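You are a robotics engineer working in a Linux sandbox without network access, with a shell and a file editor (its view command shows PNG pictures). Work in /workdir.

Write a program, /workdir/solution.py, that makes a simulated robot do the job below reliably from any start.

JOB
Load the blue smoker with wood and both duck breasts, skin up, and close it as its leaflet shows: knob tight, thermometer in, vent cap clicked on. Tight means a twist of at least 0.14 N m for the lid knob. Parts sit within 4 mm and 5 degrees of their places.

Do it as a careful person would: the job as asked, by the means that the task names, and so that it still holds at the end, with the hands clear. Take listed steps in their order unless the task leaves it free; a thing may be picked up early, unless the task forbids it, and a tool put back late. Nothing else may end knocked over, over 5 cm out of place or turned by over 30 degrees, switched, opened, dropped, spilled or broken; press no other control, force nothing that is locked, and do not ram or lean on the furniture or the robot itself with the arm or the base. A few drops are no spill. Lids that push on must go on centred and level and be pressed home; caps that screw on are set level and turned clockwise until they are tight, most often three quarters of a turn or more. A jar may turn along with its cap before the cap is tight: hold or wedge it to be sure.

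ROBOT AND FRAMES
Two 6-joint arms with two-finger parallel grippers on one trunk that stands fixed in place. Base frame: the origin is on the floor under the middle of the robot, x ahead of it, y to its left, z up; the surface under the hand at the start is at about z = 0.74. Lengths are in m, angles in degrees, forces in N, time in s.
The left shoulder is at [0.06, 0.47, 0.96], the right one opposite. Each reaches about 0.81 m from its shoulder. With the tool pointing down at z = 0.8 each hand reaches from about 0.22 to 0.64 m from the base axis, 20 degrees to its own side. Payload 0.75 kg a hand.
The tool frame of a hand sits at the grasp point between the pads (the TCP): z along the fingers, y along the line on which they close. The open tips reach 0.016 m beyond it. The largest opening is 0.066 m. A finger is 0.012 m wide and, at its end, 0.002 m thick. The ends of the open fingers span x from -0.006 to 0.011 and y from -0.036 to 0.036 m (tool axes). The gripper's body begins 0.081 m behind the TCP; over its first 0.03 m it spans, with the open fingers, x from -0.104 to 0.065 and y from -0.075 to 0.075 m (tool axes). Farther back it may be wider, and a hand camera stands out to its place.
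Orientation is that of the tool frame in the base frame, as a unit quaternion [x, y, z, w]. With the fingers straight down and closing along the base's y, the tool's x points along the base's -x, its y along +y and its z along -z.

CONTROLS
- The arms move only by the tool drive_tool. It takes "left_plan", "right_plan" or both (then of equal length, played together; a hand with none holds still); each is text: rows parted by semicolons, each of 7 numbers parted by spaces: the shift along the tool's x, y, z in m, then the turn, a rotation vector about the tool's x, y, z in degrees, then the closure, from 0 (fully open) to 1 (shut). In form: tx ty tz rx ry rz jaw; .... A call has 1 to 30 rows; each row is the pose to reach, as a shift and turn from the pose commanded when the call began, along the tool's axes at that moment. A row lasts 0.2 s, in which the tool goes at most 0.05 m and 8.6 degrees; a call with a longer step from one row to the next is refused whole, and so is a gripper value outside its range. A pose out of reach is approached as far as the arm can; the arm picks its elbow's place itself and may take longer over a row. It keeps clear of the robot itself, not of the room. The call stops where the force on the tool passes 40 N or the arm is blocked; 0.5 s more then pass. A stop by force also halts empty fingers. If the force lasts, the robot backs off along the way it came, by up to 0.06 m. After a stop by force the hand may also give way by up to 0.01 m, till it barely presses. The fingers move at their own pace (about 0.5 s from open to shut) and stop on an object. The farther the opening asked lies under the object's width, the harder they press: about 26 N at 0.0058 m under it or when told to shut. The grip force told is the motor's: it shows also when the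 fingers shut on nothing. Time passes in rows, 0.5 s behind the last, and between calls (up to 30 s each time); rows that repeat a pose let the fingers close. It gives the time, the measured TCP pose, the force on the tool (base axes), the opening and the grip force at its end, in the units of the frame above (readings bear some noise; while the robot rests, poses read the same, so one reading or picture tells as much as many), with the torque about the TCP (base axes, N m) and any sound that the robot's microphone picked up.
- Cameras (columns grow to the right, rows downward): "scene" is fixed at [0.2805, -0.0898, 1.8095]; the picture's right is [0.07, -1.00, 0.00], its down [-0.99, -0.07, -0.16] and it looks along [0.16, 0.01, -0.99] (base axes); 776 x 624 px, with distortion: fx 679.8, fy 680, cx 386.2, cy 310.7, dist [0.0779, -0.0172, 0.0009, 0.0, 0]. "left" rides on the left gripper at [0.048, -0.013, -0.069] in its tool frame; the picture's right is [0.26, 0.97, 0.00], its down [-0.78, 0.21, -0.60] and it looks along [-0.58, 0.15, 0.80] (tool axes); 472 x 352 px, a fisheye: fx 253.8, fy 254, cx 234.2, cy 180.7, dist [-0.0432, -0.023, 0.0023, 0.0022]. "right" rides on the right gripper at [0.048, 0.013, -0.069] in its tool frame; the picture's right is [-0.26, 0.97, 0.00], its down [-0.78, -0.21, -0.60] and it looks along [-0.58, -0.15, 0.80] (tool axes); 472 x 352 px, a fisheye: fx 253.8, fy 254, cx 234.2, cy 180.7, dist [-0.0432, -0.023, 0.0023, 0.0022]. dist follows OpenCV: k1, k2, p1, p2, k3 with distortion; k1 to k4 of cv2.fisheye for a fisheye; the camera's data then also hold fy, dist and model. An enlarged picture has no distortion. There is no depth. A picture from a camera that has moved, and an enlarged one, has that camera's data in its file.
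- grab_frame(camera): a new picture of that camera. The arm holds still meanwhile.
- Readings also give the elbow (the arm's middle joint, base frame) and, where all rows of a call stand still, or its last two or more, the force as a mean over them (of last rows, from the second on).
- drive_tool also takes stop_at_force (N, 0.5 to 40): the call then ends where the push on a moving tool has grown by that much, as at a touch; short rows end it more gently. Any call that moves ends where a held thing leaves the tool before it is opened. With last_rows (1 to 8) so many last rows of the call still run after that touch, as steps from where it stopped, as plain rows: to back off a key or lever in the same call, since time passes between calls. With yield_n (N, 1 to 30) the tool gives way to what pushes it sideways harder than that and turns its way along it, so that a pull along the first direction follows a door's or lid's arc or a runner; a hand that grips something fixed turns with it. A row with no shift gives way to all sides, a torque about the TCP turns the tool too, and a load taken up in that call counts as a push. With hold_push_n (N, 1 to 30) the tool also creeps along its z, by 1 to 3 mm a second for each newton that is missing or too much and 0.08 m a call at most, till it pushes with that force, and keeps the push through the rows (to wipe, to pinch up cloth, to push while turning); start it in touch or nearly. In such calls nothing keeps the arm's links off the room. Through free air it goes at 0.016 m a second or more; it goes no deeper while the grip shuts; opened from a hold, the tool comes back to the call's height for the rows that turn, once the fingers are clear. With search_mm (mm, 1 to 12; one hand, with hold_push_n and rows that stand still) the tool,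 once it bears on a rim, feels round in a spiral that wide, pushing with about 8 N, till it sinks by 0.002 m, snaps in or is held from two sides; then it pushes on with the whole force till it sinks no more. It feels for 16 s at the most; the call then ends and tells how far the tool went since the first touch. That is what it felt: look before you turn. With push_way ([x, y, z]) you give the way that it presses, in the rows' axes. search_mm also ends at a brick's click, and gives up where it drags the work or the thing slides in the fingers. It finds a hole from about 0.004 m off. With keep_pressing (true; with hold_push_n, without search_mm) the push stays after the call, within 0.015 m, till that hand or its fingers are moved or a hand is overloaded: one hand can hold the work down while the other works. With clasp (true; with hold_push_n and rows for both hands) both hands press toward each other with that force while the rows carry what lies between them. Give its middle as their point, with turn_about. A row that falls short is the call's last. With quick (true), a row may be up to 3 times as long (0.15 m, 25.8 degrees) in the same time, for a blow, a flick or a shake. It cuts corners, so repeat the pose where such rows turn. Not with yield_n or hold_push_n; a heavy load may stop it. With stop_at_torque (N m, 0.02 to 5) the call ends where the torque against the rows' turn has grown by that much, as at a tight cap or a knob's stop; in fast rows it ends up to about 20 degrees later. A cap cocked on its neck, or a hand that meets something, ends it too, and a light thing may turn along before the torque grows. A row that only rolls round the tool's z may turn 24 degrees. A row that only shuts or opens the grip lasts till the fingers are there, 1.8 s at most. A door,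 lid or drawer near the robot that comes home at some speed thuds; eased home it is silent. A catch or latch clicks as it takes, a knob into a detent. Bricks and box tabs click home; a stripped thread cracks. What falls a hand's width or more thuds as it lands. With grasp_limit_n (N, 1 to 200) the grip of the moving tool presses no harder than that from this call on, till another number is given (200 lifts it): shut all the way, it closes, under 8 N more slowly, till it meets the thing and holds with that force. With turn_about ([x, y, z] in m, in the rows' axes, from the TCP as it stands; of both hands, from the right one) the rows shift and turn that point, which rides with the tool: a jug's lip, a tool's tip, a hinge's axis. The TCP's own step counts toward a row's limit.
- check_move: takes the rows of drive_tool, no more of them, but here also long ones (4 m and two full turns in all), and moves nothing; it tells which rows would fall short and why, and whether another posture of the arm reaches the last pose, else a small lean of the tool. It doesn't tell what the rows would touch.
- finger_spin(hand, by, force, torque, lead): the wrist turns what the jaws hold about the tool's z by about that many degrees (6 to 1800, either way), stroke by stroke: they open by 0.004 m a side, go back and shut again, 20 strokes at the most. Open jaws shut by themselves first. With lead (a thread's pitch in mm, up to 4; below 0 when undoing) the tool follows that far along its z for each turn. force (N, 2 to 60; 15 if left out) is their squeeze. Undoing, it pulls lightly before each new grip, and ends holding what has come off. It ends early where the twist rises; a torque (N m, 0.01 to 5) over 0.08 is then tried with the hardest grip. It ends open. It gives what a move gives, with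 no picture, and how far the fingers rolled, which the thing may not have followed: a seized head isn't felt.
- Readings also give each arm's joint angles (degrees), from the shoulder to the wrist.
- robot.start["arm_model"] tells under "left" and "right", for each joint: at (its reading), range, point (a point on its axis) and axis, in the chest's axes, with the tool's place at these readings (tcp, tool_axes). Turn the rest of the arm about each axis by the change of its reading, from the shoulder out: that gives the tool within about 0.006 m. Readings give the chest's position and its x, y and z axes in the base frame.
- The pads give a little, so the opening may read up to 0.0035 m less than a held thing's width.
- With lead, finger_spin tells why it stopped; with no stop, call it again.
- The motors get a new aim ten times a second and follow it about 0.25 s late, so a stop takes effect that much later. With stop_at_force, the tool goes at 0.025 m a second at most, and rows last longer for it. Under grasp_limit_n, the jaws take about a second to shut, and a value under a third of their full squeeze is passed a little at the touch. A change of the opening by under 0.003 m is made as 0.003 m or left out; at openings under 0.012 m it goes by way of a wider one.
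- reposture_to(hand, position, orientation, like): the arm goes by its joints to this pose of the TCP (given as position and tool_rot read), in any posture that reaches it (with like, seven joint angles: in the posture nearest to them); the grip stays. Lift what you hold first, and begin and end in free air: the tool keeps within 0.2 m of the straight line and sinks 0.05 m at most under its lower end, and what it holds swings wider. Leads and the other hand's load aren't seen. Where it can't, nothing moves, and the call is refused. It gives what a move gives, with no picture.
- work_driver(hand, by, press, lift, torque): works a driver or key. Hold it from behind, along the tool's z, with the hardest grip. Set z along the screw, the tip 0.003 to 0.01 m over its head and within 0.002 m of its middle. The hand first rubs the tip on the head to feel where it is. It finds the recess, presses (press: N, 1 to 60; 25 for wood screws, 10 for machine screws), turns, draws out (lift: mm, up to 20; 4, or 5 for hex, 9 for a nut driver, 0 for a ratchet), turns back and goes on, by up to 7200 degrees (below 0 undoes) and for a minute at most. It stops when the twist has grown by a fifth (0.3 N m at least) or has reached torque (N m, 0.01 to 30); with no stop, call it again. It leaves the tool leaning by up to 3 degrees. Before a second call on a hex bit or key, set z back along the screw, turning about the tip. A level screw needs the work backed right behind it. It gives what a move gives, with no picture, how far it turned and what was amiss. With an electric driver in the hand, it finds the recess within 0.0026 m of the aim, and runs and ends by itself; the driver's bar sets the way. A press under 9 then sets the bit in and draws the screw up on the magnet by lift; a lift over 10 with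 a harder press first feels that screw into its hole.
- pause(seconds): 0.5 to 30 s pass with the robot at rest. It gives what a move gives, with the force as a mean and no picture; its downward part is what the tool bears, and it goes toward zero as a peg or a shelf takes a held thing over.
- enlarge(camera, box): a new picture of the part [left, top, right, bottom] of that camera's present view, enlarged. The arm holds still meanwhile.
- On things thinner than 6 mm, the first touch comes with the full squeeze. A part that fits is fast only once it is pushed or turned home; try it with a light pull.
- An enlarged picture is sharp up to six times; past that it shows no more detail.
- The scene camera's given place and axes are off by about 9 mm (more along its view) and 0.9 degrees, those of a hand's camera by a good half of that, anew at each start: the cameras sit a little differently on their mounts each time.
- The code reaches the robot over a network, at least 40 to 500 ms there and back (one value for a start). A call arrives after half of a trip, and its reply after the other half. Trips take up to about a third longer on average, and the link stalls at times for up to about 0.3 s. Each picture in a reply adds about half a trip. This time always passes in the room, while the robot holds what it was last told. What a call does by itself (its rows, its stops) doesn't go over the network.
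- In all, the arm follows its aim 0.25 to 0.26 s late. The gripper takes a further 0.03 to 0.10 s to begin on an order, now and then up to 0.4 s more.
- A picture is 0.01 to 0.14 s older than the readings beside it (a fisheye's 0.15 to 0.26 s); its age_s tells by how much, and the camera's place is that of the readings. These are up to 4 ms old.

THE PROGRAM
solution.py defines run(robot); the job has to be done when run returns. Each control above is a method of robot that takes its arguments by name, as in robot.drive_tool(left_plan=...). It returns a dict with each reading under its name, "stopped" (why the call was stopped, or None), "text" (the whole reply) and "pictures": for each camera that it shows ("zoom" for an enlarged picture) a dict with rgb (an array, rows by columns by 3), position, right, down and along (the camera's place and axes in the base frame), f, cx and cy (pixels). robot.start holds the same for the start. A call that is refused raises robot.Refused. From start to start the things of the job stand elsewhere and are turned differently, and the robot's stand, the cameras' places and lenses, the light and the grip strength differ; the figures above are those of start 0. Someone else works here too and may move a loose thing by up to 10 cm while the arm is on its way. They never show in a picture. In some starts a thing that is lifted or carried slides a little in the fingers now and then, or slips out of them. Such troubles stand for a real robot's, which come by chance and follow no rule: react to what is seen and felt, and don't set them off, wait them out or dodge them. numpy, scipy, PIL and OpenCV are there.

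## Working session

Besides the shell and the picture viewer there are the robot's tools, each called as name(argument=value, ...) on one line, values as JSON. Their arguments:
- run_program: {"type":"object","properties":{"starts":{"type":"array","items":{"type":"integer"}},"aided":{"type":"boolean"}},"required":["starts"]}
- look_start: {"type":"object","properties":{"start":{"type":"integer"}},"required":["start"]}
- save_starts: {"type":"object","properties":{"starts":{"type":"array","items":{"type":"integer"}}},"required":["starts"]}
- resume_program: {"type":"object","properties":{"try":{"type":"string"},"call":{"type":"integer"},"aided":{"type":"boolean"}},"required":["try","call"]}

Start 0 reads:
clock: 0.0
left_position: [0.3335, 0.121, 1.0399]
left_tool_rot: [0.0, 1.0, 0.005, -0.003]
left_contact_force: [0.2, -0.7, 0.6]
left_torque: [-0.02, 0.04, -0.02]
left_gripper_width: 0.066
left_grip_force: 0.1
left_joint angles: [51.9, 17.3, 0.0, 70.6, 0.0, 92.9, 51.9]
left_elbow: [0.1501, 0.3551, 1.229]
right_position: [0.3179, -0.1565, 1.0283]
right_tool_rot: [-0.001, 1.0, -0.004, -0.004]
right_contact_force: [0.8, 1.1, 1.3]
right_torque: [-0.02, 0.05, -0.02]
right_gripper_width: 0.066
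right_grip_force: 0.0
right_joint angles: [50.6, 9.6, 0.0, 83.8, 0.0, 87.2, 50.4]
right_elbow: [0.129, -0.386, 1.2461]
chest position: [0.0001, 0.0, 0.9599]
chest axes: [[1.0, 0.0, 0.0], [0.0, 1.0, 0.0], [0.0, 0.0, 1.0]]
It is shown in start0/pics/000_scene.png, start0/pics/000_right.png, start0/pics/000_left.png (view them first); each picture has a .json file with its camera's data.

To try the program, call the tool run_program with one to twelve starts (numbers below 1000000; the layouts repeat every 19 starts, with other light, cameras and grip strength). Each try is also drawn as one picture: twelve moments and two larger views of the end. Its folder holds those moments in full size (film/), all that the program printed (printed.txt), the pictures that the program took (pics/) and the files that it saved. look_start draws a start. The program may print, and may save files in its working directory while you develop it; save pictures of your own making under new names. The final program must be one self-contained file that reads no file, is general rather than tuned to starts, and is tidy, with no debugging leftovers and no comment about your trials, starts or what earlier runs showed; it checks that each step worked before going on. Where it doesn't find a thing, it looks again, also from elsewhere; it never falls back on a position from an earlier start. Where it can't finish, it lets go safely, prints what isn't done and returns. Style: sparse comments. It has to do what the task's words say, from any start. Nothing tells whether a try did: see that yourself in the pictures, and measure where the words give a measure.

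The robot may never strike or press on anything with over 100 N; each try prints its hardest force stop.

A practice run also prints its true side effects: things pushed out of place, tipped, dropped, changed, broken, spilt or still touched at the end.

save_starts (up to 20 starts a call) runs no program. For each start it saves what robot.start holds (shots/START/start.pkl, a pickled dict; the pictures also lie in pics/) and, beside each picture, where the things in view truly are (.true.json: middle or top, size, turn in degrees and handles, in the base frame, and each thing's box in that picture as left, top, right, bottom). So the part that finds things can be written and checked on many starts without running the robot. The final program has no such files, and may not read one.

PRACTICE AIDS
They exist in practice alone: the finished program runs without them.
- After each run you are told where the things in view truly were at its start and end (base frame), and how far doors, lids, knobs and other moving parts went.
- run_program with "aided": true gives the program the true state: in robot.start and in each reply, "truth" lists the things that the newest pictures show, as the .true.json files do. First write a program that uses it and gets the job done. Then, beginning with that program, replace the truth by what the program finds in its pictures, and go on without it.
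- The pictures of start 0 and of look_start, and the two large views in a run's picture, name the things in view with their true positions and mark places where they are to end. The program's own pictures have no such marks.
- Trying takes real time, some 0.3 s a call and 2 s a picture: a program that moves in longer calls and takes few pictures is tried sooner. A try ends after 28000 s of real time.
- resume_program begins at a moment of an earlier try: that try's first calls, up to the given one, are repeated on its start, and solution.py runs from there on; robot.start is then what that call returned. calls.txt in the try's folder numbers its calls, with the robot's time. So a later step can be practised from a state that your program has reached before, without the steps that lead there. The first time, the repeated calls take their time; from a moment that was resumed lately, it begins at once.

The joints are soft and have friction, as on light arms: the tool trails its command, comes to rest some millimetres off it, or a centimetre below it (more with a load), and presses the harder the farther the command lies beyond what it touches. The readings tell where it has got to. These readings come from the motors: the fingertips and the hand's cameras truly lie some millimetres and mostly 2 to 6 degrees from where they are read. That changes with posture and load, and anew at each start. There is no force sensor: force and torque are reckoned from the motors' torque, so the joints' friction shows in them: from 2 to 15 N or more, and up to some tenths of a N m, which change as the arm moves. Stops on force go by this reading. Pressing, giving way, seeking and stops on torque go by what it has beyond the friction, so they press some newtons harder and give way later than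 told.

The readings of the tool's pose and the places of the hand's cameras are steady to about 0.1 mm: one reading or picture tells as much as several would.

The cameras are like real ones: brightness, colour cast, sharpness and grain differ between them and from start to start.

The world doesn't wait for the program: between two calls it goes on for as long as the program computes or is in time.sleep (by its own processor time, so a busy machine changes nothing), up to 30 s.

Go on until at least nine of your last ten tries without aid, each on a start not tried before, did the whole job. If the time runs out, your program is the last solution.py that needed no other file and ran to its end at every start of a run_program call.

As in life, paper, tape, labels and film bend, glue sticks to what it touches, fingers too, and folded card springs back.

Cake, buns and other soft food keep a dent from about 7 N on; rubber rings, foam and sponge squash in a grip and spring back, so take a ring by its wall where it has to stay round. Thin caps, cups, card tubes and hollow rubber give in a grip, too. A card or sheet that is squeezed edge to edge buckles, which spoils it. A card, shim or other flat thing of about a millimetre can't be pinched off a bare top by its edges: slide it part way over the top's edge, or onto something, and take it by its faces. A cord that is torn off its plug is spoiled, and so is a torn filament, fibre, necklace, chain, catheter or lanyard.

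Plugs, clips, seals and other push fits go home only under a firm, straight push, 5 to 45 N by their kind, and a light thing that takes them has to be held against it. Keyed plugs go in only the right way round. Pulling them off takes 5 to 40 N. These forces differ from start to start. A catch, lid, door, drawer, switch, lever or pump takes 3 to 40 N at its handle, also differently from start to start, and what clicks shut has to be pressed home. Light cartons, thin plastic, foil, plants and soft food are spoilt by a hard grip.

```bash
cd /workdir && ls -laR . | head -50 && cat start0/pics/*.json && nproc && free -g && python3 -c "import cv2, scipy, numpy; print(cv2.__version__, scipy.__version__, numpy.__version__)"
```

```text
.:
total 16
drwxr-xr-x  4 agent agent 4096 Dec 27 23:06 .
drwxr-xr-x 22 root  root  4096 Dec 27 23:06 ..
drwxr-xr-x  2 agent agent 4096 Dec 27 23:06 pics
drwxr-xr-x  3 agent agent 4096 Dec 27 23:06 start0

./pics:
total 8
drwxr-xr-x 2 agent agent 4096 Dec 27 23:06 .
drwxr-xr-x 4 agent agent 4096 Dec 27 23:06 ..

./start0:
total 12
drwxr-xr-x 3 agent agent 4096 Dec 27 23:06 .
drwxr-xr-x 4 agent agent 4096 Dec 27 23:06 ..
drwxr-xr-x 2 agent agent 4096 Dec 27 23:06 pics

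./start0/pics:
total 1256
drwxr-xr-x 2 agent agent   4096 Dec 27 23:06 .
drwxr-xr-x 3 agent agent   4096 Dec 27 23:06 ..
-rw-r--r-- 1 agent agent    271 Jan  1  1970 000_left.json
-rw-r--r-- 1 agent agent 278863 Jan  1  1970 000_left.png
-rw-r--r-- 1 agent agent    276 Jan  1  1970 000_right.json
-rw-r--r-- 1 agent agent 272711 Jan  1  1970 000_right.png
-rw-r--r-- 1 agent agent    273 Jan  1  1970 000_scene.json
-rw-r--r-- 1 agent agent 708432 Jan  1  1970 000_scene.png
{"position": [0.2862, 0.1079, 1.1105], "right": [-0.2558, 0.9666, 0.0126], "down": [0.781, 0.199, 0.592], "along": [0.5698, 0.1613, -0.8058], "f": 253.8, "cx": 234.2, "cy": 180.7, "fy": 254.0, "dist": [-0.0432, -0.023, 0.0023, 0.0022], "model": "fisheye", "age_s": 0.202}{"position": [0.271, -0.1435, 1.0981], "right": [0.2536, 0.9673, -0.0102], "down": [0.7806, -0.1984, 0.5927], "along": [0.5713, -0.1583, -0.8054], "f": 253.8, "cx": 234.2, "cy": 180.7, "fy": 254.0, "dist": [-0.0432, -0.023, 0.0023, 0.0022], "model": "fisheye", "age_s": 0.257}{"position": [0.2805, -0.0898, 1.8095], "right": [0.0695, -0.9976, 0.0], "down": [-0.9851, -0.0686, -0.1577], "along": [0.1573, 0.011, -0.9875], "f": 679.8, "cx": 386.2, "cy": 310.7, "fy": 680.0, "dist": [0.0779, -0.0172, 0.0009, 0.0, 0], "model": "radial", "age_s": 0.073}2
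               total        used        free      shared  buff/cache   available
Mem:               3           0           3           0           0           3
Swap:              0           0           0
4.12.0 1.16.1 2.3.5
```

View /workdir/start0/pics/000_scene.png

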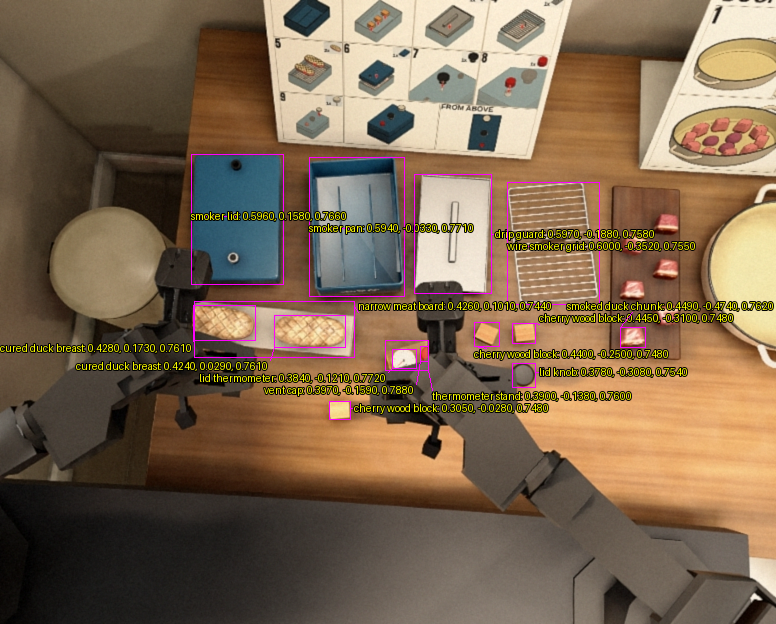

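View /workdir/start0/pics/000_right.png

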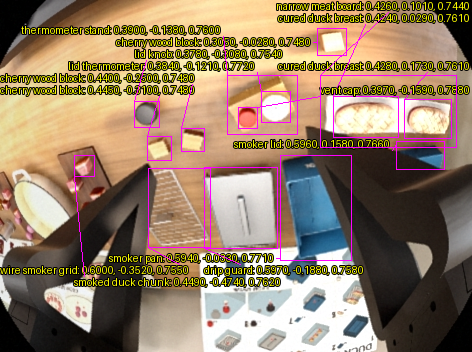

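View /workdir/start0/pics/000_left.png

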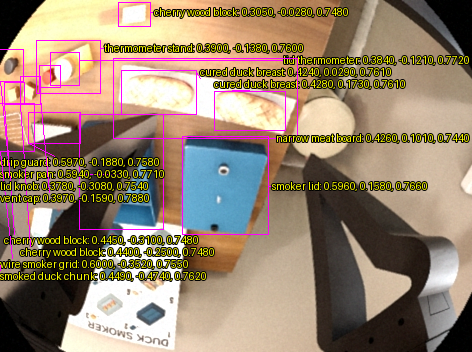

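save_starts(starts=[0,1,2,3,4,5,6,7,8,9,10,11,12,13,14,15,16,17,18])

```text
shots/0: start.pkl, pics/000_scene.true.json, pics/000_right.true.json, pics/000_left.true.json
shots/1: start.pkl, pics/000_scene.true.json, pics/000_right.true.json, pics/000_left.true.json
shots/2: start.pkl, pics/000_scene.true.json, pics/000_right.true.json, pics/000_left.true.json
shots/3: start.pkl, pics/000_scene.true.json, pics/000_right.true.json, pics/000_left.true.json
shots/4: start.pkl, pics/000_scene.true.json, pics/000_right.true.json, pics/000_left.true.json
shots/5: start.pkl, pics/000_scene.true.json, pics/000_right.true.json, pics/000_left.true.json
shots/6: start.pkl, pics/000_scene.true.json, pics/000_right.true.json, pics/000_left.true.json
shots/7: start.pkl, pics/000_scene.true.json, pics/000_right.true.json, pics/000_left.true.json
shots/8: start.pkl, pics/000_scene.true.json, pics/000_right.true.json, pics/000_left.true.json
shots/9: start.pkl, pics/000_scene.true.json, pics/000_right.true.json, pics/000_left.true.json
shots/10: start.pkl, pics/000_scene.true.json, pics/000_right.true.json, pics/000_left.true.json
shots/11: start.pkl, pics/000_scene.true.json, pics/000_right.true.json, pics/000_left.true.json
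shots/12: start.pkl, pics/000_scene.true.json, pics/000_right.true.json, pics/000_left.true.json
shots/13: start.pkl, pics/000_scene.true.json, pics/000_right.true.json, pics/000_left.true.json
shots/14: start.pkl, pics/000_scene.true.json, pics/000_right.true.json, pics/000_left.true.json
shots/15: start.pkl, pics/000_scene.true.json, pics/000_right.true.json, pics/000_left.true.json
shots/16: start.pkl, pics/000_scene.true.json, pics/000_right.true.json, pics/000_left.true.json
shots/17: start.pkl, pics/000_scene.true.json, pics/000_right.true.json, pics/000_left.true.json
shots/18: start.pkl, pics/000_scene.true.json, pics/000_right.true.json, pics/000_left.true.json
```

```bash
cd /workdir && cat > solution.py <<'EOF'
import pickle, numpy as np
from PIL import Image
def run(robot):
    s = robot.start
    for k, v in s.items():
        if k != 'pictures':
            print(k, ':', v)
    print([m for m in dir(robot) if not m.startswith('_')])
    for box in ([255, 0, 585, 170], [262, 0, 420, 100], [415, 0, 575, 110], [270, 70, 430, 160], [400, 70, 560, 170], [180, 140, 420, 310], [400, 160, 610, 320], [370, 310, 550, 400]):
        r = robot.enlarge(camera='scene', box=box)
        print(r['text'])
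        print({k: (v if k != 'rgb' else v.shape) for k, v in r['pictures']['zoom'].items()})
    r = robot.enlarge(camera='right', box=[190, 250, 370, 352])
    print({k: (v if k != 'rgb' else v.shape) for k, v in r['pictures']['zoom'].items()})
    r = robot.grab_frame(camera='scene')
    print(r.keys())
EOF
```

```text
(no output)
```

run_program(starts=[0], aided=true)

```text
start 0: the program ran to its end; ended at 4 s after 10 calls; force stops 0; side effects: none; picture: runs/002_start0/film.png
truly, at the start (base frame, m): smoker pan middle [0.594, -0.033, 0.771], turned -82.0 degrees; cherry wood block middle [0.305, -0.028, 0.748], turned -79.0 degrees; cherry wood block middle [0.445, -0.31, 0.748], turned 103.0 degrees; cherry wood block middle [0.44, -0.25, 0.748], turned 71.0 degrees; drip guard middle [0.597, -0.188, 0.758], turned -90.0 degrees; wire smoker grid middle [0.6, -0.352, 0.755], turned -81.0 degrees; cured duck breast middle [0.428, 0.173, 0.761], turned -94.0 degrees; cured duck breast middle [0.424, 0.029, 0.761], turned -90.0 degrees; smoker lid middle [0.596, 0.158, 0.766], turned -86.0 degrees; lid thermometer middle [0.384, -0.121, 0.772], turned -70.0 degrees; lid knob middle [0.378, -0.308, 0.754], turned 99.0 degrees; vent cap middle [0.397, -0.159, 0.788], turned 110.0 degrees; thermometer stand middle [0.39, -0.138, 0.76], turned -70.0 degrees; narrow meat board middle [0.426, 0.101, 0.744], turned -92.0 degrees; smoked duck chunk middle [0.449, -0.474, 0.762], turned 99.0 degrees
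truly, at the end (base frame, m): smoker pan middle [0.594, -0.033, 0.771], turned -82.0 degrees; cherry wood block middle [0.305, -0.028, 0.748], turned -79.0 degrees; cherry wood block middle [0.445, -0.31, 0.748], turned 103.0 degrees; cherry wood block middle [0.44, -0.25, 0.748], turned 71.0 degrees; drip guard middle [0.597, -0.188, 0.758], turned -90.0 degrees; wire smoker grid middle [0.6, -0.352, 0.755], turned -81.0 degrees; cured duck breast middle [0.428, 0.173, 0.761], turned -94.0 degrees; cured duck breast middle [0.424, 0.029, 0.761], turned -90.0 degrees; smoker lid middle [0.596, 0.158, 0.766], turned -86.0 degrees; lid thermometer middle [0.384, -0.121, 0.772], turned -70.0 degrees; lid knob middle [0.378, -0.308, 0.754], turned 99.0 degrees; vent cap middle [0.397, -0.159, 0.788], turned 110.0 degrees; thermometer stand middle [0.39, -0.138, 0.76], turned -70.0 degrees; narrow meat board middle [0.426, 0.101, 0.744], turned -92.0 degrees; smoked duck chunk middle [0.449, -0.474, 0.762], turned 99.0 degrees
ge_s': 0.08, 'rgb': (628, 776, 3)}
4.95 times; it has an f, cx and cy of its own
{'position': array([ 0.2805, -0.0898,  1.8095]), 'right': array([ 0.0695, -0.9976,  0.    ]), 'down': array([-0.9851, -0.0686, -0.1577]), 'along': array([ 0.1573,  0.011 , -0.9875]), 'f': 3368.4, 'cx': 609.6, 'cy': 1544.0, 'age_s': 0.108, 'rgb': (628, 776, 3)}
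4.90 times; it has an f, cx and cy of its own
{'position': array([ 0.2805, -0.0898,  1.8095]), 'right': array([ 0.0695, -0.9976,  0.    ]), 'down': array([-0.9851, -0.0686, -0.1577]), 'along': array([ 0.1573,  0.011 , -0.9875]), 'f': 3332.9, 'cx': -139.3, 'cy': 1527.8, 'age_s': 0.06, 'rgb': (628, 776, 3)}
4.87 times; it has an f, cx and cy of its own
{'position': array([ 0.2805, -0.0898,  1.8095]), 'right': array([ 0.0695, -0.9976,  0.    ]), 'down': array([-0.9851, -0.0686, -0.1577]), 'along': array([ 0.1573,  0.011 , -0.9875]), 'f': 3312.9, 'cx': 563.2, 'cy': 1260.6, 'age_s': 0.098, 'rgb': (628, 776, 3)}
4.89 times; it has an f, cx and cy of its own
{'position': array([ 0.2805, -0.0898,  1.8095]), 'right': array([ 0.0695, -0.9976,  0.    ]), 'down': array([-0.9851, -0.0686, -0.1577]), 'along': array([ 0.1573,  0.011 , -0.9875]), 'f': 3322.9, 'cx': -67.0, 'cy': 1238.8, 'age_s': 0.059, 'rgb': (628, 776, 3)}
3.25 times; it has an f, cx and cy of its own
{'position': array([ 0.2805, -0.0898,  1.8095]), 'right': array([ 0.0695, -0.9976,  0.    ]), 'down': array([-0.9851, -0.0686, -0.1577]), 'along': array([ 0.1573,  0.011 , -0.9875]), 'f': 2211.2, 'cx': 666.0, 'cy': 591.6, 'age_s': 0.087, 'rgb': (628, 776, 3)}
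3.73 times; it has an f, cx and cy of its own
{'position': array([ 0.2805, -0.0898,  1.8095]), 'right': array([ 0.0695, -0.9976,  0.    ]), 'down': array([-0.9851, -0.0686, -0.1577]), 'along': array([ 0.1573,  0.011 , -0.9875]), 'f': 2533.7, 'cx': -51.3, 'cy': 576.7, 'age_s': 0.049, 'rgb': (628, 776, 3)}
4.33 times; it has an f, cx and cy of its own
{'position': array([ 0.2805, -0.0898,  1.8095]), 'right': array([ 0.0695, -0.9976,  0.    ]), 'down': array([-0.9851, -0.0686, -0.1577]), 'along': array([ 0.1573,  0.011 , -0.9875]), 'f': 2942.7, 'cx': 70.1, 'cy': 122.8, 'age_s': 0.057, 'rgb': (628, 776, 3)}
{'position': array([ 0.271 , -0.1435,  1.0978]), 'right': array([ 0.2535,  0.9673, -0.0096]), 'down': array([ 0.7803, -0.1986,  0.593 ]), 'along': array([ 0.5717, -0.1578, -0.8052]), 'f': 467.9, 'cx': 101.7, 'cy': -64.0, 'age_s': 0.255, 'rgb': (472, 472, 3)}
dict_keys(['stopped', 'text', 'taken', 'truth', 'pictures'])
```

```bash
cd /workdir && ls -R runs | head -60; head -c 9000 runs/002_start0/printed.txt; cat runs/002_start0/calls.txt; cat shots/0/pics/000_scene.true.json
```

```text
runs:
002_start0

runs/002_start0:
calls.txt
film
film.png
pics
printed.txt
solution.py

runs/002_start0/film:
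00_0s.png
01_0s.png
02_0s.png
03_3s.png
04_3s.png
05_3s.png
06_3s.png
07_3s.png
08_3s.png
09_4s.png
10_4s.png
11_4s.png

runs/002_start0/pics:
000_left.json
000_left.png
000_right.json
000_right.png
000_scene.json
000_scene.png
001_zoom.json
001_zoom.png
002_zoom.json
002_zoom.png
003_zoom.json
003_zoom.png
004_zoom.json
004_zoom.png
005_zoom.json
005_zoom.png
006_zoom.json
006_zoom.png
007_zoom.json
007_zoom.png
008_zoom.json
008_zoom.png
009_zoom.json
009_zoom.png
010_scene.json
010_scene.png
stopped : None
text : clock: 0.0
left_position: [0.3335, 0.121, 1.0399]
left_tool_rot: [0.0, 1.0, 0.005, -0.003]
left_contact_force: [0.2, -0.7, 0.6]
left_torque: [-0.02, 0.04, -0.02]
left_gripper_width: 0.066
left_grip_force: 0.1
left_joint angles: [51.9, 17.3, 0.0, 70.6, 0.0, 92.9, 51.9]
left_elbow: [0.1501, 0.3551, 1.229]
right_position: [0.3179, -0.1565, 1.0283]
right_tool_rot: [-0.001, 1.0, -0.004, -0.004]
right_contact_force: [0.8, 1.1, 1.3]
right_torque: [-0.02, 0.05, -0.02]
right_gripper_width: 0.066
right_grip_force: 0.0
right_joint angles: [50.6, 9.6, 0.0, 83.8, 0.0, 87.2, 50.4]
right_elbow: [0.129, -0.386, 1.2461]
chest position: [0.0001, 0.0, 0.9599]
chest axes: [[1.0, 0.0, 0.0], [0.0, 1.0, 0.0], [0.0, 0.0, 1.0]]
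clock : 0.0
left_position : [0.3335, 0.121, 1.0399]
left_tool_rot : [0.0, 1.0, 0.005, -0.003]
left_contact_force : [0.2, -0.7, 0.6]
left_torque : [-0.02, 0.04, -0.02]
left_gripper_width : 0.066
left_grip_force : 0.1
left_joint angles : [51.9, 17.3, 0.0, 70.6, 0.0, 92.9, 51.9]
left_elbow : [0.1501, 0.3551, 1.229]
right_position : [0.3179, -0.1565, 1.0283]
right_tool_rot : [-0.001, 1.0, -0.004, -0.004]
right_contact_force : [0.8, 1.1, 1.3]
right_torque : [-0.02, 0.05, -0.02]
right_gripper_width : 0.066
right_grip_force : 0.0
right_joint angles : [50.6, 9.6, 0.0, 83.8, 0.0, 87.2, 50.4]
right_elbow : [0.129, -0.386, 1.2461]
chest position : [0.0001, 0.0, 0.9599]
chest axes : [[1.0, 0.0, 0.0], [0.0, 1.0, 0.0], [0.0, 0.0, 1.0]]
truth : [{'name': 'smoker pan', 'centre': [0.594, -0.033, 0.771], 'size': [0.136, 0.206, 0.062], 'yaw': -82.0, 'tilt': 0, 'foot_top_z': [0.74, 0.802]}, {'name': 'cherry wood block', 'centre': [0.305, -0.028, 0.748], 'size': [0.032, 0.028, 0.017], 'yaw': -79.0, 'tilt': 0, 'foot_top_z': [0.74, 0.757]}, {'name': 'cherry wood block', 'centre': [0.445, -0.31, 0.748], 'size': [0.032, 0.028, 0.017], 'yaw': 103.0, 'tilt': 0, 'foot_top_z': [0.74, 0.757]}, {'name': 'cherry wood block', 'centre': [0.44, -0.25, 0.748], 'size': [0.032, 0.028, 0.017], 'yaw': 71.0, 'tilt': 0, 'foot_top_z': [0.74, 0.757]}, {'name': 'drip guard', 'centre': [0.597, -0.188, 0.758], 'size': [0.112, 0.188, 0.037], 'yaw': -90.0, 'tilt': 0, 'foot_top_z': [0.74, 0.777]}, {'name': 'wire smoker grid', 'centre': [0.6, -0.352, 0.755], 'size': [0.127, 0.197, 0.03], 'yaw': -81.0, 'tilt': 0, 'foot_top_z': [0.74, 0.77]}, {'name': 'cured duck breast', 'centre': [0.428, 0.173, 0.761], 'size': [0.112, 0.05, 0.026], 'yaw': -94.0, 'tilt': 0, 'foot_top_z': [0.748, 0.774]}, {'name': 'cured duck breast', 'centre':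 [0.424, 0.029, 0.761], 'size': [0.112, 0.05, 0.026], 'yaw': -90.0, 'tilt': 0, 'foot_top_z': [0.748, 0.774]}, {'name': 'smoker lid', 'centre': [0.596, 0.158, 0.766], 'size': [0.136, 0.206, 0.052], 'yaw': -86.0, 'tilt': 0, 'foot_top_z': [0.74, 0.792]}, {'name': 'lid thermometer', 'centre': [0.384, -0.121, 0.772], 'size': [0.036, 0.036, 0.053], 'yaw': -70.0, 'tilt': 0, 'foot_top_z': [0.746, 0.799]}, {'name': 'lid knob', 'centre': [0.378, -0.308, 0.754], 'size': [0.036, 0.036, 0.028], 'yaw': 99.0, 'tilt': 0, 'foot_top_z': [0.74, 0.768]}, {'name': 'vent cap', 'centre': [0.397, -0.159, 0.788], 'size': [0.024, 0.024, 0.017], 'yaw': 110.0, 'tilt': 0, 'foot_top_z': [0.78, 0.797]}, {'name': 'thermometer stand', 'centre': [0.39, -0.138, 0.76], 'size': [0.08, 0.044, 0.04], 'yaw': -70.0, 'tilt': 0, 'foot_top_z': [0.74, 0.78]}, {'name': 'narrow meat board', 'centre': [0.426, 0.101, 0.744], 'size': [0.28, 0.066, 0.008], 'yaw': -92.0, 'tilt': 0, 'foot_top_z': [0.74, 0.748]}, {'name': 'smoked duck chunk', 'centre': [0.449, -0.474, 0.762], 'size': [0.032, 0.024, 0.026], 'yaw': 99.0, 'tilt': 90, 'foot_top_z': [0.75, 0.774]}]
arm_model : {'left': {'at': [51.92, 17.33, 0.0, 70.55, -0.01, 92.88, 51.85], 'range': [[-175.0, 175.0], [-104.0, 70.0], [0.0, 0.0], [2.0, 178.0], [-175.0, 175.0], [-105.0, 126.0], [-175.0, 175.0]], 'point': [[0.06, 0.47, -0.048], [0.06, 0.47, 0.0], [0.06, 0.47, 0.0], [0.1502, 0.3549, 0.2686], [0.2734, 0.1976, 0.276], [0.3351, 0.1189, 0.2797], [0.3342, 0.12, 0.175]], 'axis': [[0.0, 0.0, -1.0], [0.7872, 0.6167, 0.0], [0.0, 0.0, 0.0], [0.7872, 0.6167, 0.0], [-0.6163, 0.7867, -0.0369], [0.7872, 0.6167, 0.0001], [0.0082, -0.0106, 0.9999]], 'slides': [False, False, False, False, False, False, False], 'tcp': [0.3335, 0.121, 0.08], 'tool_axes': [[-1.0, 0.0004, 0.0074], [0.0005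, 0.9999, 0.0106], [-0.0074, 0.0106, -0.9999]]}, 'right': {'at': [50.58, 9.6, 0.0, 83.84, 0.0, 87.21, 50.41], 'range': [[-175.0, 175.0], [-104.0, 70.0], [0.0, 0.0], [2.0, 178.0], [-175.0, 175.0], [-105.0, 126.0], [-175.0, 175.0]], 'point': [[0.06, -0.47, -0.0481], [0.06, -0.47, 0.0], [0.06, -0.47, 0.0], [0.129, -0.386, 0.2859], [0.2558, -0.2318, 0.2739], [0.3192, -0.1547, 0.2679], [0.3185, -0.1556, 0.1632]], 'axis': [[0.0, 0.0, 1.0], [-0.7725, 0.635, 0.0], [0.0, 0.0, 0.0], [-0.7725, 0.635, 0.0], [0.6339, 0.7711, -0.0599], [-0.7725, 0.635, 0.0], [-0.0071, -0.0087, -0.9999]], 'slides': [False, False, False, False, False, False, False], 'tcp': [0.3179, -0.1564, 0.0682], 'tool_axes': [[-1.0, -0.0021, 0.0063], [-0.0022, 1.0, -0.0087], [-0.0063, -0.0087, -0.9999]]}}
['Refused', 'start']
2.37 times; it has an f, cx and cy of its own
{'position': array([ 0.2805, -0.0898,  1.8095]), 'right': array([ 0.0695, -0.9976,  0.    ]), 'down': array([-0.9851, -0.0686, -0.1577]), 'along': array([ 0.1573,  0.011 , -0.9875]), 'f': 1611.0, 'cx': 309.0, 'cy': 738.4, 'age_s': 0.08, 'rgb': (628, 776, 3)}
4.95 times; it has an f, cx and cy of its own
{'position': array([ 0.2805, -0.0898,  1.8095]), 'right': array([ 0.0695, -0.9976,  0.    ]), 'down': array([-0.9851, -0.0686, -0.1577]), 'along': array([ 0.1573,  0.011 , -0.9875]), 'f': 3368.4, 'cx': 609.6, 'cy': 1544.0, 'age_s': 0.108, 'rgb': (628, 776, 3)}
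4.90 times; it has an f, cx and cy of its own
{'position': array([ 0.2805, -0.0898,  1.8095]), 'right': array([ 0.0695, -0.9976,  0.    ]), 'down': array([-0.9851, -0.0686, -0.1577]), 'along': array([ 0.1573,  0.011 , -0.9875]), 'f': 3332.9, 'cx': -139.3, 'cy': 1527.8, 'age_s': 0.06, 'rgb': (628, 776, 3)}
4.87 times; it has an f, cx and cy of its own
{'position': array([ 0.2805, -0.0898,  1.8095]), 'right': array([ 0.0695, -0.9976,  0.    ]), 'down': array([-0.9851, -0.0686, -0.1577]), 'along': array([ 0.1573,  0.011 , -0.9875]), 'f': 3312.9, 'cx': 563.2, 'cy': 1260.6, 'age_s': 0.098, 'rgb': (628, 776, 3)}
4.89 times; it has an f, cx and cy of its own
{'position': array([ 0.2805, -0.0898,  1.8095]), 'right': array([ 0.0695, -0.9976,  0.    ]), 'down': array([-0.9851, -0.0686, -0.1577]), 'along': array([ 0.1573,  0.011 , -0.9875]), 'f': 3322.9, 'cx': -67.0, 'cy': 1238.8, 'age_s': 0.059, 'rgb': (628, 776, 3)}
3.25 times; it has an f, cx and cy of its own
{'position': array([ 0.2805, -0.0898,  1.8095]), 'right': array([ 0.0695, -0.9976,  0.    ]), 'down': array([-0.9851, -0.0686, -0.1577]), 'along': array([ 0.1573,  0.011 , -0.9875]), 'f': 2211.2, 'cx': 666.0, 'cy': 591.6, 'age_s': 0.087, 'rgb': (628, 776, 3)}
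3.73 times; it has an f, cx and cy of its own
{'position': array([ 0.2805, -0.0898,  1.8095]), 'right': array([ 0.0695, -0.9976,  0.    ]), 'down': array([-0.9851, -0.0686, -0.1577]), 'along': array([ 0.1573,  0.011 , -0.9875]), 'f': 2533.7, 'cx': -51.3, 'cy': 576.7, 'age_s': 0.049, 'rgb': (628, 776, 3)}
4.33 times; it has an f, cx and cy of its own
{'position': array([ 0.2805, -0.0898,  1.8095]), 'right': array([ 0.0695, -0.9976,  0.    ]), 'down': array([-0.9851, -0.0686, -0.1577]), 'along': array([ 0.1573,  0.011 , -0.9875]), 'f': 2942.7, 'cx': 70.1, 'cy': 122.8, 'age_s': 0.057, 'rgb': (628, 776, 3)}
{'position': array([ 0.271 , -0.1435,  1.0978]), 'right': array([ 0.2535,  0.9673, -0.0096]), 'down': array([ 0.7803, -0.1986,  0.593 ]), 'along': array([ 0.5717, -0.1578, -0.8052]), 'f': 467.9, 'cx': 101.7, 'cy': -64.0, 'age_s': 0.255, 'rgb': (472, 472, 3)}
dict_keys(['stopped', 'text', 'taken', 'truth', 'pictures'])
1 0.1 s enlarge
2 0.5 s enlarge
3 0.8 s enlarge
4 1.2 s enlarge
5 1.6 s enlarge
6 1.9 s enlarge
7 2.3 s enlarge
8 2.6 s enlarge
9 3.0 s enlarge
10 3.4 s grab_frame
{"time_s": 0.0, "things": [{"name": "smoker pan", "centre": [0.594, -0.033, 0.771], "size": [0.136, 0.206, 0.062], "yaw": -82.0, "tilt": 0, "foot_top_z": [0.74, 0.802], "box": [309, 157, 404, 296]}, {"name": "cherry wood block", "centre": [0.305, -0.028, 0.748], "size": [0.032, 0.028, 0.017], "yaw": -79.0, "tilt": 0, "foot_top_z": [0.74, 0.757], "box": [329, 401, 350, 419]}, {"name": "cherry wood block", "centre": [0.445, -0.31, 0.748], "size": [0.032, 0.028, 0.017], "yaw": 103.0, "tilt": 0, "foot_top_z": [0.74, 0.757], "box": [512, 323, 535, 343]}, {"name": "cherry wood block", "centre": [0.44, -0.25, 0.748], "size": [0.032, 0.028, 0.017], "yaw": 71.0, "tilt": 0, "foot_top_z": [0.74, 0.757], "box":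 [474, 322, 499, 346]}, {"name": "drip guard", "centre": [0.597, -0.188, 0.758], "size": [0.112, 0.188, 0.037], "yaw": -90.0, "tilt": 0, "foot_top_z": [0.74, 0.777], "box": [414, 174, 491, 293]}, {"name": "wire smoker grid", "centre": [0.6, -0.352, 0.755], "size": [0.127, 0.197, 0.03], "yaw": -81.0, "tilt": 0, "foot_top_z": [0.74, 0.77], "box": [507, 182, 599, 304]}, {"name": "cured duck breast", "centre": [0.428, 0.173, 0.761], "size": [0.112, 0.05, 0.026], "yaw": -94.0, "tilt": 0, "foot_top_z": [0.748, 0.774], "box": [193, 305, 255, 340]}, {"name": "cured duck breast", "centre": [0.424, 0.029, 0.761], "size": [0.112, 0.05, 0.026], "yaw": -90.0, "tilt": 0, "foot_top_z": [0.748, 0.774], "box": [274, 315, 345, 347]}, {"name": "smoker lid", "centre": [0.596, 0.158, 0.766], "size": [0.136, 0.206, 0.052], "yaw": -86.0, "tilt": 0, "foot_top_z": [0.74, 0.792], "box": [191, 154, 283, 284]}, {"name": "lid thermometer", "centre": [0.384, -0.121, 0.772], "size": [0.036, 0.036, 0.053], "yaw": -70.0, "tilt": 0, "foot_top_z": [0.746, 0.799], "box": [392, 349, 416, 368]}, {"name": "lid knob", "centre": [0.378, -0.308, 0.754], "size": [0.036, 0.036, 0.028], "yaw": 99.0, "tilt": 0, "foot_top_z": [0.74, 0.768], "box": [512, 363, 535, 387]}, {"name": "vent cap", "centre": [0.397, -0.159, 0.788], "size": [0.024, 0.024, 0.017], "yaw": 110.0, "tilt": 0, "foot_top_z": [0.78, 0.797], "box": [420, 346, 428, 361]}, {"name": "thermometer stand", "centre": [0.39, -0.138, 0.76], "size": [0.08, 0.044, 0.04], "yaw": -70.0, "tilt": 0, "foot_top_z": [0.74, 0.78], "box": [385, 340, 428, 370]}, {"name": "narrow meat board", "centre": [0.426, 0.101, 0.744], "size": [0.28, 0.066, 0.008], "yaw": -92.0, "tilt": 0, "foot_top_z": [0.74, 0.748], "box": [194, 301, 354, 357]}, {"name": "smoked duck chunk", "centre":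 [0.449, -0.474, 0.762], "size": [0.032, 0.024, 0.026], "yaw": 99.0, "tilt": 90, "foot_top_z": [0.75, 0.774], "box": [620, 327, 645, 347]}]}
```

View /workdir/runs/002_start0/pics/001_zoom.png

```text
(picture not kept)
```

View /workdir/runs/002_start0/pics/002_zoom.png

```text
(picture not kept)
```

View /workdir/runs/002_start0/pics/003_zoom.png

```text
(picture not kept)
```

View /workdir/runs/002_start0/pics/005_zoom.png

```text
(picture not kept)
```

View /workdir/runs/002_start0/film.png

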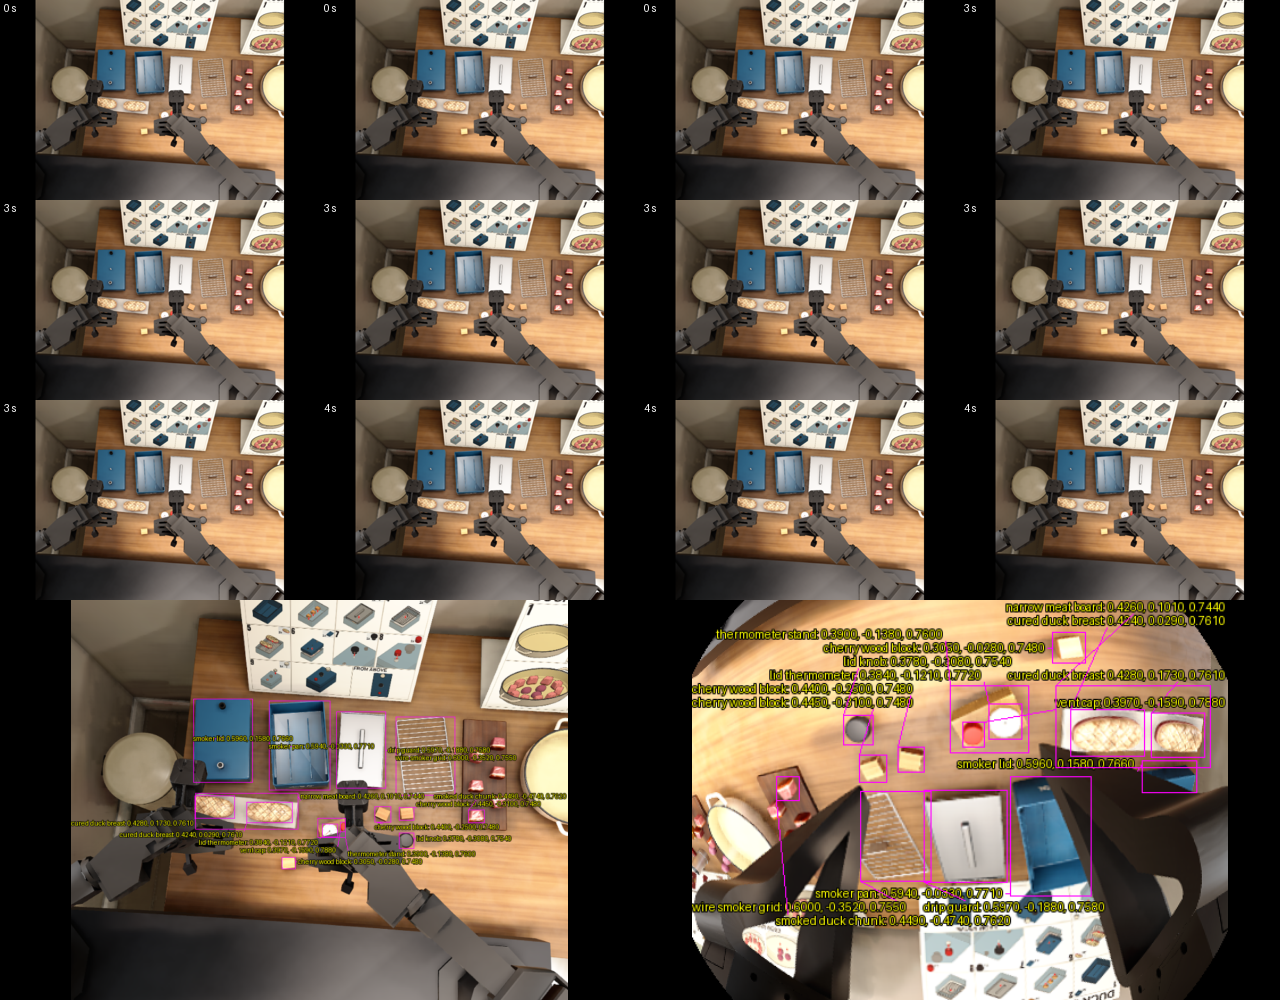

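View /workdir/runs/002_start0/pics/006_zoom.png

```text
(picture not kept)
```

View /workdir/runs/002_start0/pics/007_zoom.png

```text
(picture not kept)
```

```bash
cd /workdir && mkdir -p dev && cat > dev/mont.py <<'EOF'
import pickle, numpy as np, cv2, json
ims=[]
for s in range(19):
    d=pickle.load(open(f'shots/{s}/start.pkl','rb'))
    im=d['pictures']['scene']['rgb'][:,:,::-1].copy()
    cv2.putText(im,str(s),(10,40),0,1.3,(0,255,0),3)
    ims.append(im[:520])
    p=d['pictures']['scene']
    print(s,p['position'],p['along'],p['right'],p['f'],p['cx'],p['cy'],p.get('dist'),p['rgb'].shape, d['left_position'],d['right_position'])
ims.append(ims[0]*0)
for k in range(0,20,6):
    g=ims[k:k+6]
    while len(g)<6: g.append(ims[0]*0)
    m=np.vstack([np.hstack(g[:3]),np.hstack(g[3:])])
    cv2.imwrite(f'dev/m{k//6}.png',cv2.resize(m,None,fx=0.8,fy=0.8,interpolation=cv2.INTER_AREA))
EOF
python3 dev/mont.py
```

```text
0 [ 0.2805 -0.0898  1.8095] [ 0.1573  0.011  -0.9875] [ 0.0695 -0.9976  0.    ] 679.8 386.2 310.7 [ 0.0779 -0.0172  0.0009  0.      0.    ] (624, 776, 3) [0.3335, 0.121, 1.0399] [0.3179, -0.1565, 1.0283]
1 [0.0897 0.2654 2.0459] [ 0.2318 -0.2177 -0.9481] [-0.6845 -0.729   0.    ] 823.2 386.2 310.7 [ 0.0779 -0.0172  0.0009  0.      0.    ] (624, 776, 3) [0.3931, 0.1427, 0.9626] [0.3392, -0.0997, 1.0041]
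2 [ 0.267  -0.0642  1.7845] [ 0.1044  0.0742 -0.9918] [ 0.5794 -0.8151  0.    ] 525.4 386.2 310.7 [ 0.0779 -0.0172  0.0009  0.      0.    ] (624, 776, 3) [0.3102, 0.1711, 1.0855] [0.33, -0.1285, 1.0456]
3 [0.199 0.218 1.739] [ 0.2513 -0.252  -0.9345] [-0.708  -0.7062  0.    ] 727.7 386.2 310.7 [ 0.0779 -0.0172  0.0009  0.      0.    ] (624, 776, 3) [0.2661, 0.1164, 1.0789] [0.3966, -0.1311, 0.9623]
4 [ 0.3328 -0.0289  1.7425] [ 0.1225  0.0891 -0.9885] [ 0.5884 -0.8086  0.    ] 678.0 386.2 310.7 [ 0.0779 -0.0172  0.0009  0.      0.    ] (624, 776, 3) [0.3588, 0.2164, 1.0582] [0.3349, -0.1145, 1.0447]
5 [ 0.2796 -0.062   1.8112] [ 0.1588  0.1438 -0.9768] [ 0.6712 -0.7413  0.    ] 723.2 386.2 310.7 [ 0.0779 -0.0172  0.0009  0.      0.    ] (624, 776, 3) [0.3354, 0.2503, 1.0959] [0.3499, -0.0514, 0.9664]
6 [ 0.2931 -0.5497  1.5185] [ 0.173   0.651  -0.7391] [ 0.9665 -0.2568  0.    ] 667.7 386.2 310.7 [ 0.0779 -0.0172  0.0009  0.      0.    ] (624, 776, 3) [0.3855, 0.3313, 0.9899] [0.349, -0.0582, 0.9623]
7 [ 0.2853 -0.2855  1.7636] [ 0.1506  0.311  -0.9384] [ 0.9001 -0.4357  0.    ] 750.8 386.2 310.7 [ 0.0779 -0.0172  0.0009  0.      0.    ] (624, 776, 3) [0.3233, 0.1436, 1.0216] [0.2772, -0.0855, 1.0838]
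8 [ 0.0763 -0.0351  1.7698] [ 0.3442 -0.028  -0.9385] [-0.081  -0.9967  0.    ] 681.2 386.2 310.7 [ 0.0779 -0.0172  0.0009  0.      0.    ] (624, 776, 3) [0.3264, 0.1374, 1.0537] [0.3699, -0.1953, 1.0346]
9 [0.0516 0.0587 1.7449] [ 0.3433  0.0698 -0.9366] [ 0.1994 -0.9799  0.    ] 627.7 386.2 310.7 [ 0.0779 -0.0172  0.0009  0.      0.    ] (624, 776, 3) [0.4315, 0.2828, 1.0186] [0.3518, -0.0365, 0.9966]
10 [0.1582 0.1062 2.1293] [ 0.2223 -0.0498 -0.9737] [-0.2187 -0.9758  0.    ] 823.2 386.2 310.7 [ 0.0779 -0.0172  0.0009  0.      0.    ] (624, 776, 3) [0.4068, 0.3316, 1.0292] [0.3522, -0.0314, 0.9615]
11 [ 0.158  -0.1775  1.7329] [ 0.2319  0.1738 -0.9571] [ 0.5996 -0.8003  0.    ] 548.4 386.2 310.7 [ 0.0779 -0.0172  0.0009  0.      0.    ] (624, 776, 3) [0.3102, 0.1719, 1.0805] [0.3768, -0.1799, 0.9935]
12 [0.0725 0.1361 1.7693] [ 0.2918 -0.1321 -0.9473] [-0.4123 -0.9111  0.    ] 604.7 386.2 310.7 [ 0.0779 -0.0172  0.0009  0.      0.    ] (624, 776, 3) [0.3447, 0.2368, 0.9903] [0.3458, -0.0737, 0.9936]
13 [0.0401 0.0087 1.7701] [ 0.3085  0.0945 -0.9465] [ 0.293  -0.9561  0.    ] 549.5 386.2 310.7 [ 0.0779 -0.0172  0.0009  0.      0.    ] (624, 776, 3) [0.458, 0.33, 1.0228] [0.3509, -0.0408, 0.9615]
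14 [0.0954 0.3193 2.1216] [ 0.1869 -0.2105 -0.9596] [-0.7477 -0.664   0.    ] 823.2 386.2 310.7 [ 0.0779 -0.0172  0.0009  0.      0.    ] (624, 776, 3) [0.3436, 0.2387, 1.0136] [0.3499, -0.0526, 0.9622]
15 [0.1796 0.7332 1.3845] [ 0.2839 -0.7565 -0.5891] [-0.9362 -0.3513  0.    ] 798.4 386.2 310.7 [ 0.0779 -0.0172  0.0009  0.      0.    ] (624, 776, 3) [0.2721, 0.101, 1.0743] [0.3293, -0.1301, 1.0434]
16 [0.1973 0.3515 1.7409] [ 0.1767 -0.2544 -0.9508] [-0.8214 -0.5704  0.    ] 618.6 386.2 310.7 [ 0.0779 -0.0172  0.0009  0.      0.    ] (624, 776, 3) [0.3937, 0.3725, 1.0644] [0.3524, -0.03, 0.9609]
17 [ 0.2973 -0.2968  1.7706] [ 0.1052  0.2763 -0.9553] [ 0.9346 -0.3558  0.    ] 735.3 386.2 310.7 [ 0.0779 -0.0172  0.0009  0.      0.    ] (624, 776, 3) [0.4204, 0.2095, 0.9865] [0.2679, -0.1098, 1.069]
18 [ 0.1681 -0.0191  1.7676] [ 0.269  -0.1154 -0.9562] [-0.3943 -0.919   0.    ] 638.5 386.2 310.7 [ 0.0779 -0.0172  0.0009  0.      0.    ] (624, 776, 3) [0.343, 0.0882, 1.0209] [0.3638, -0.2538, 1.09]
```

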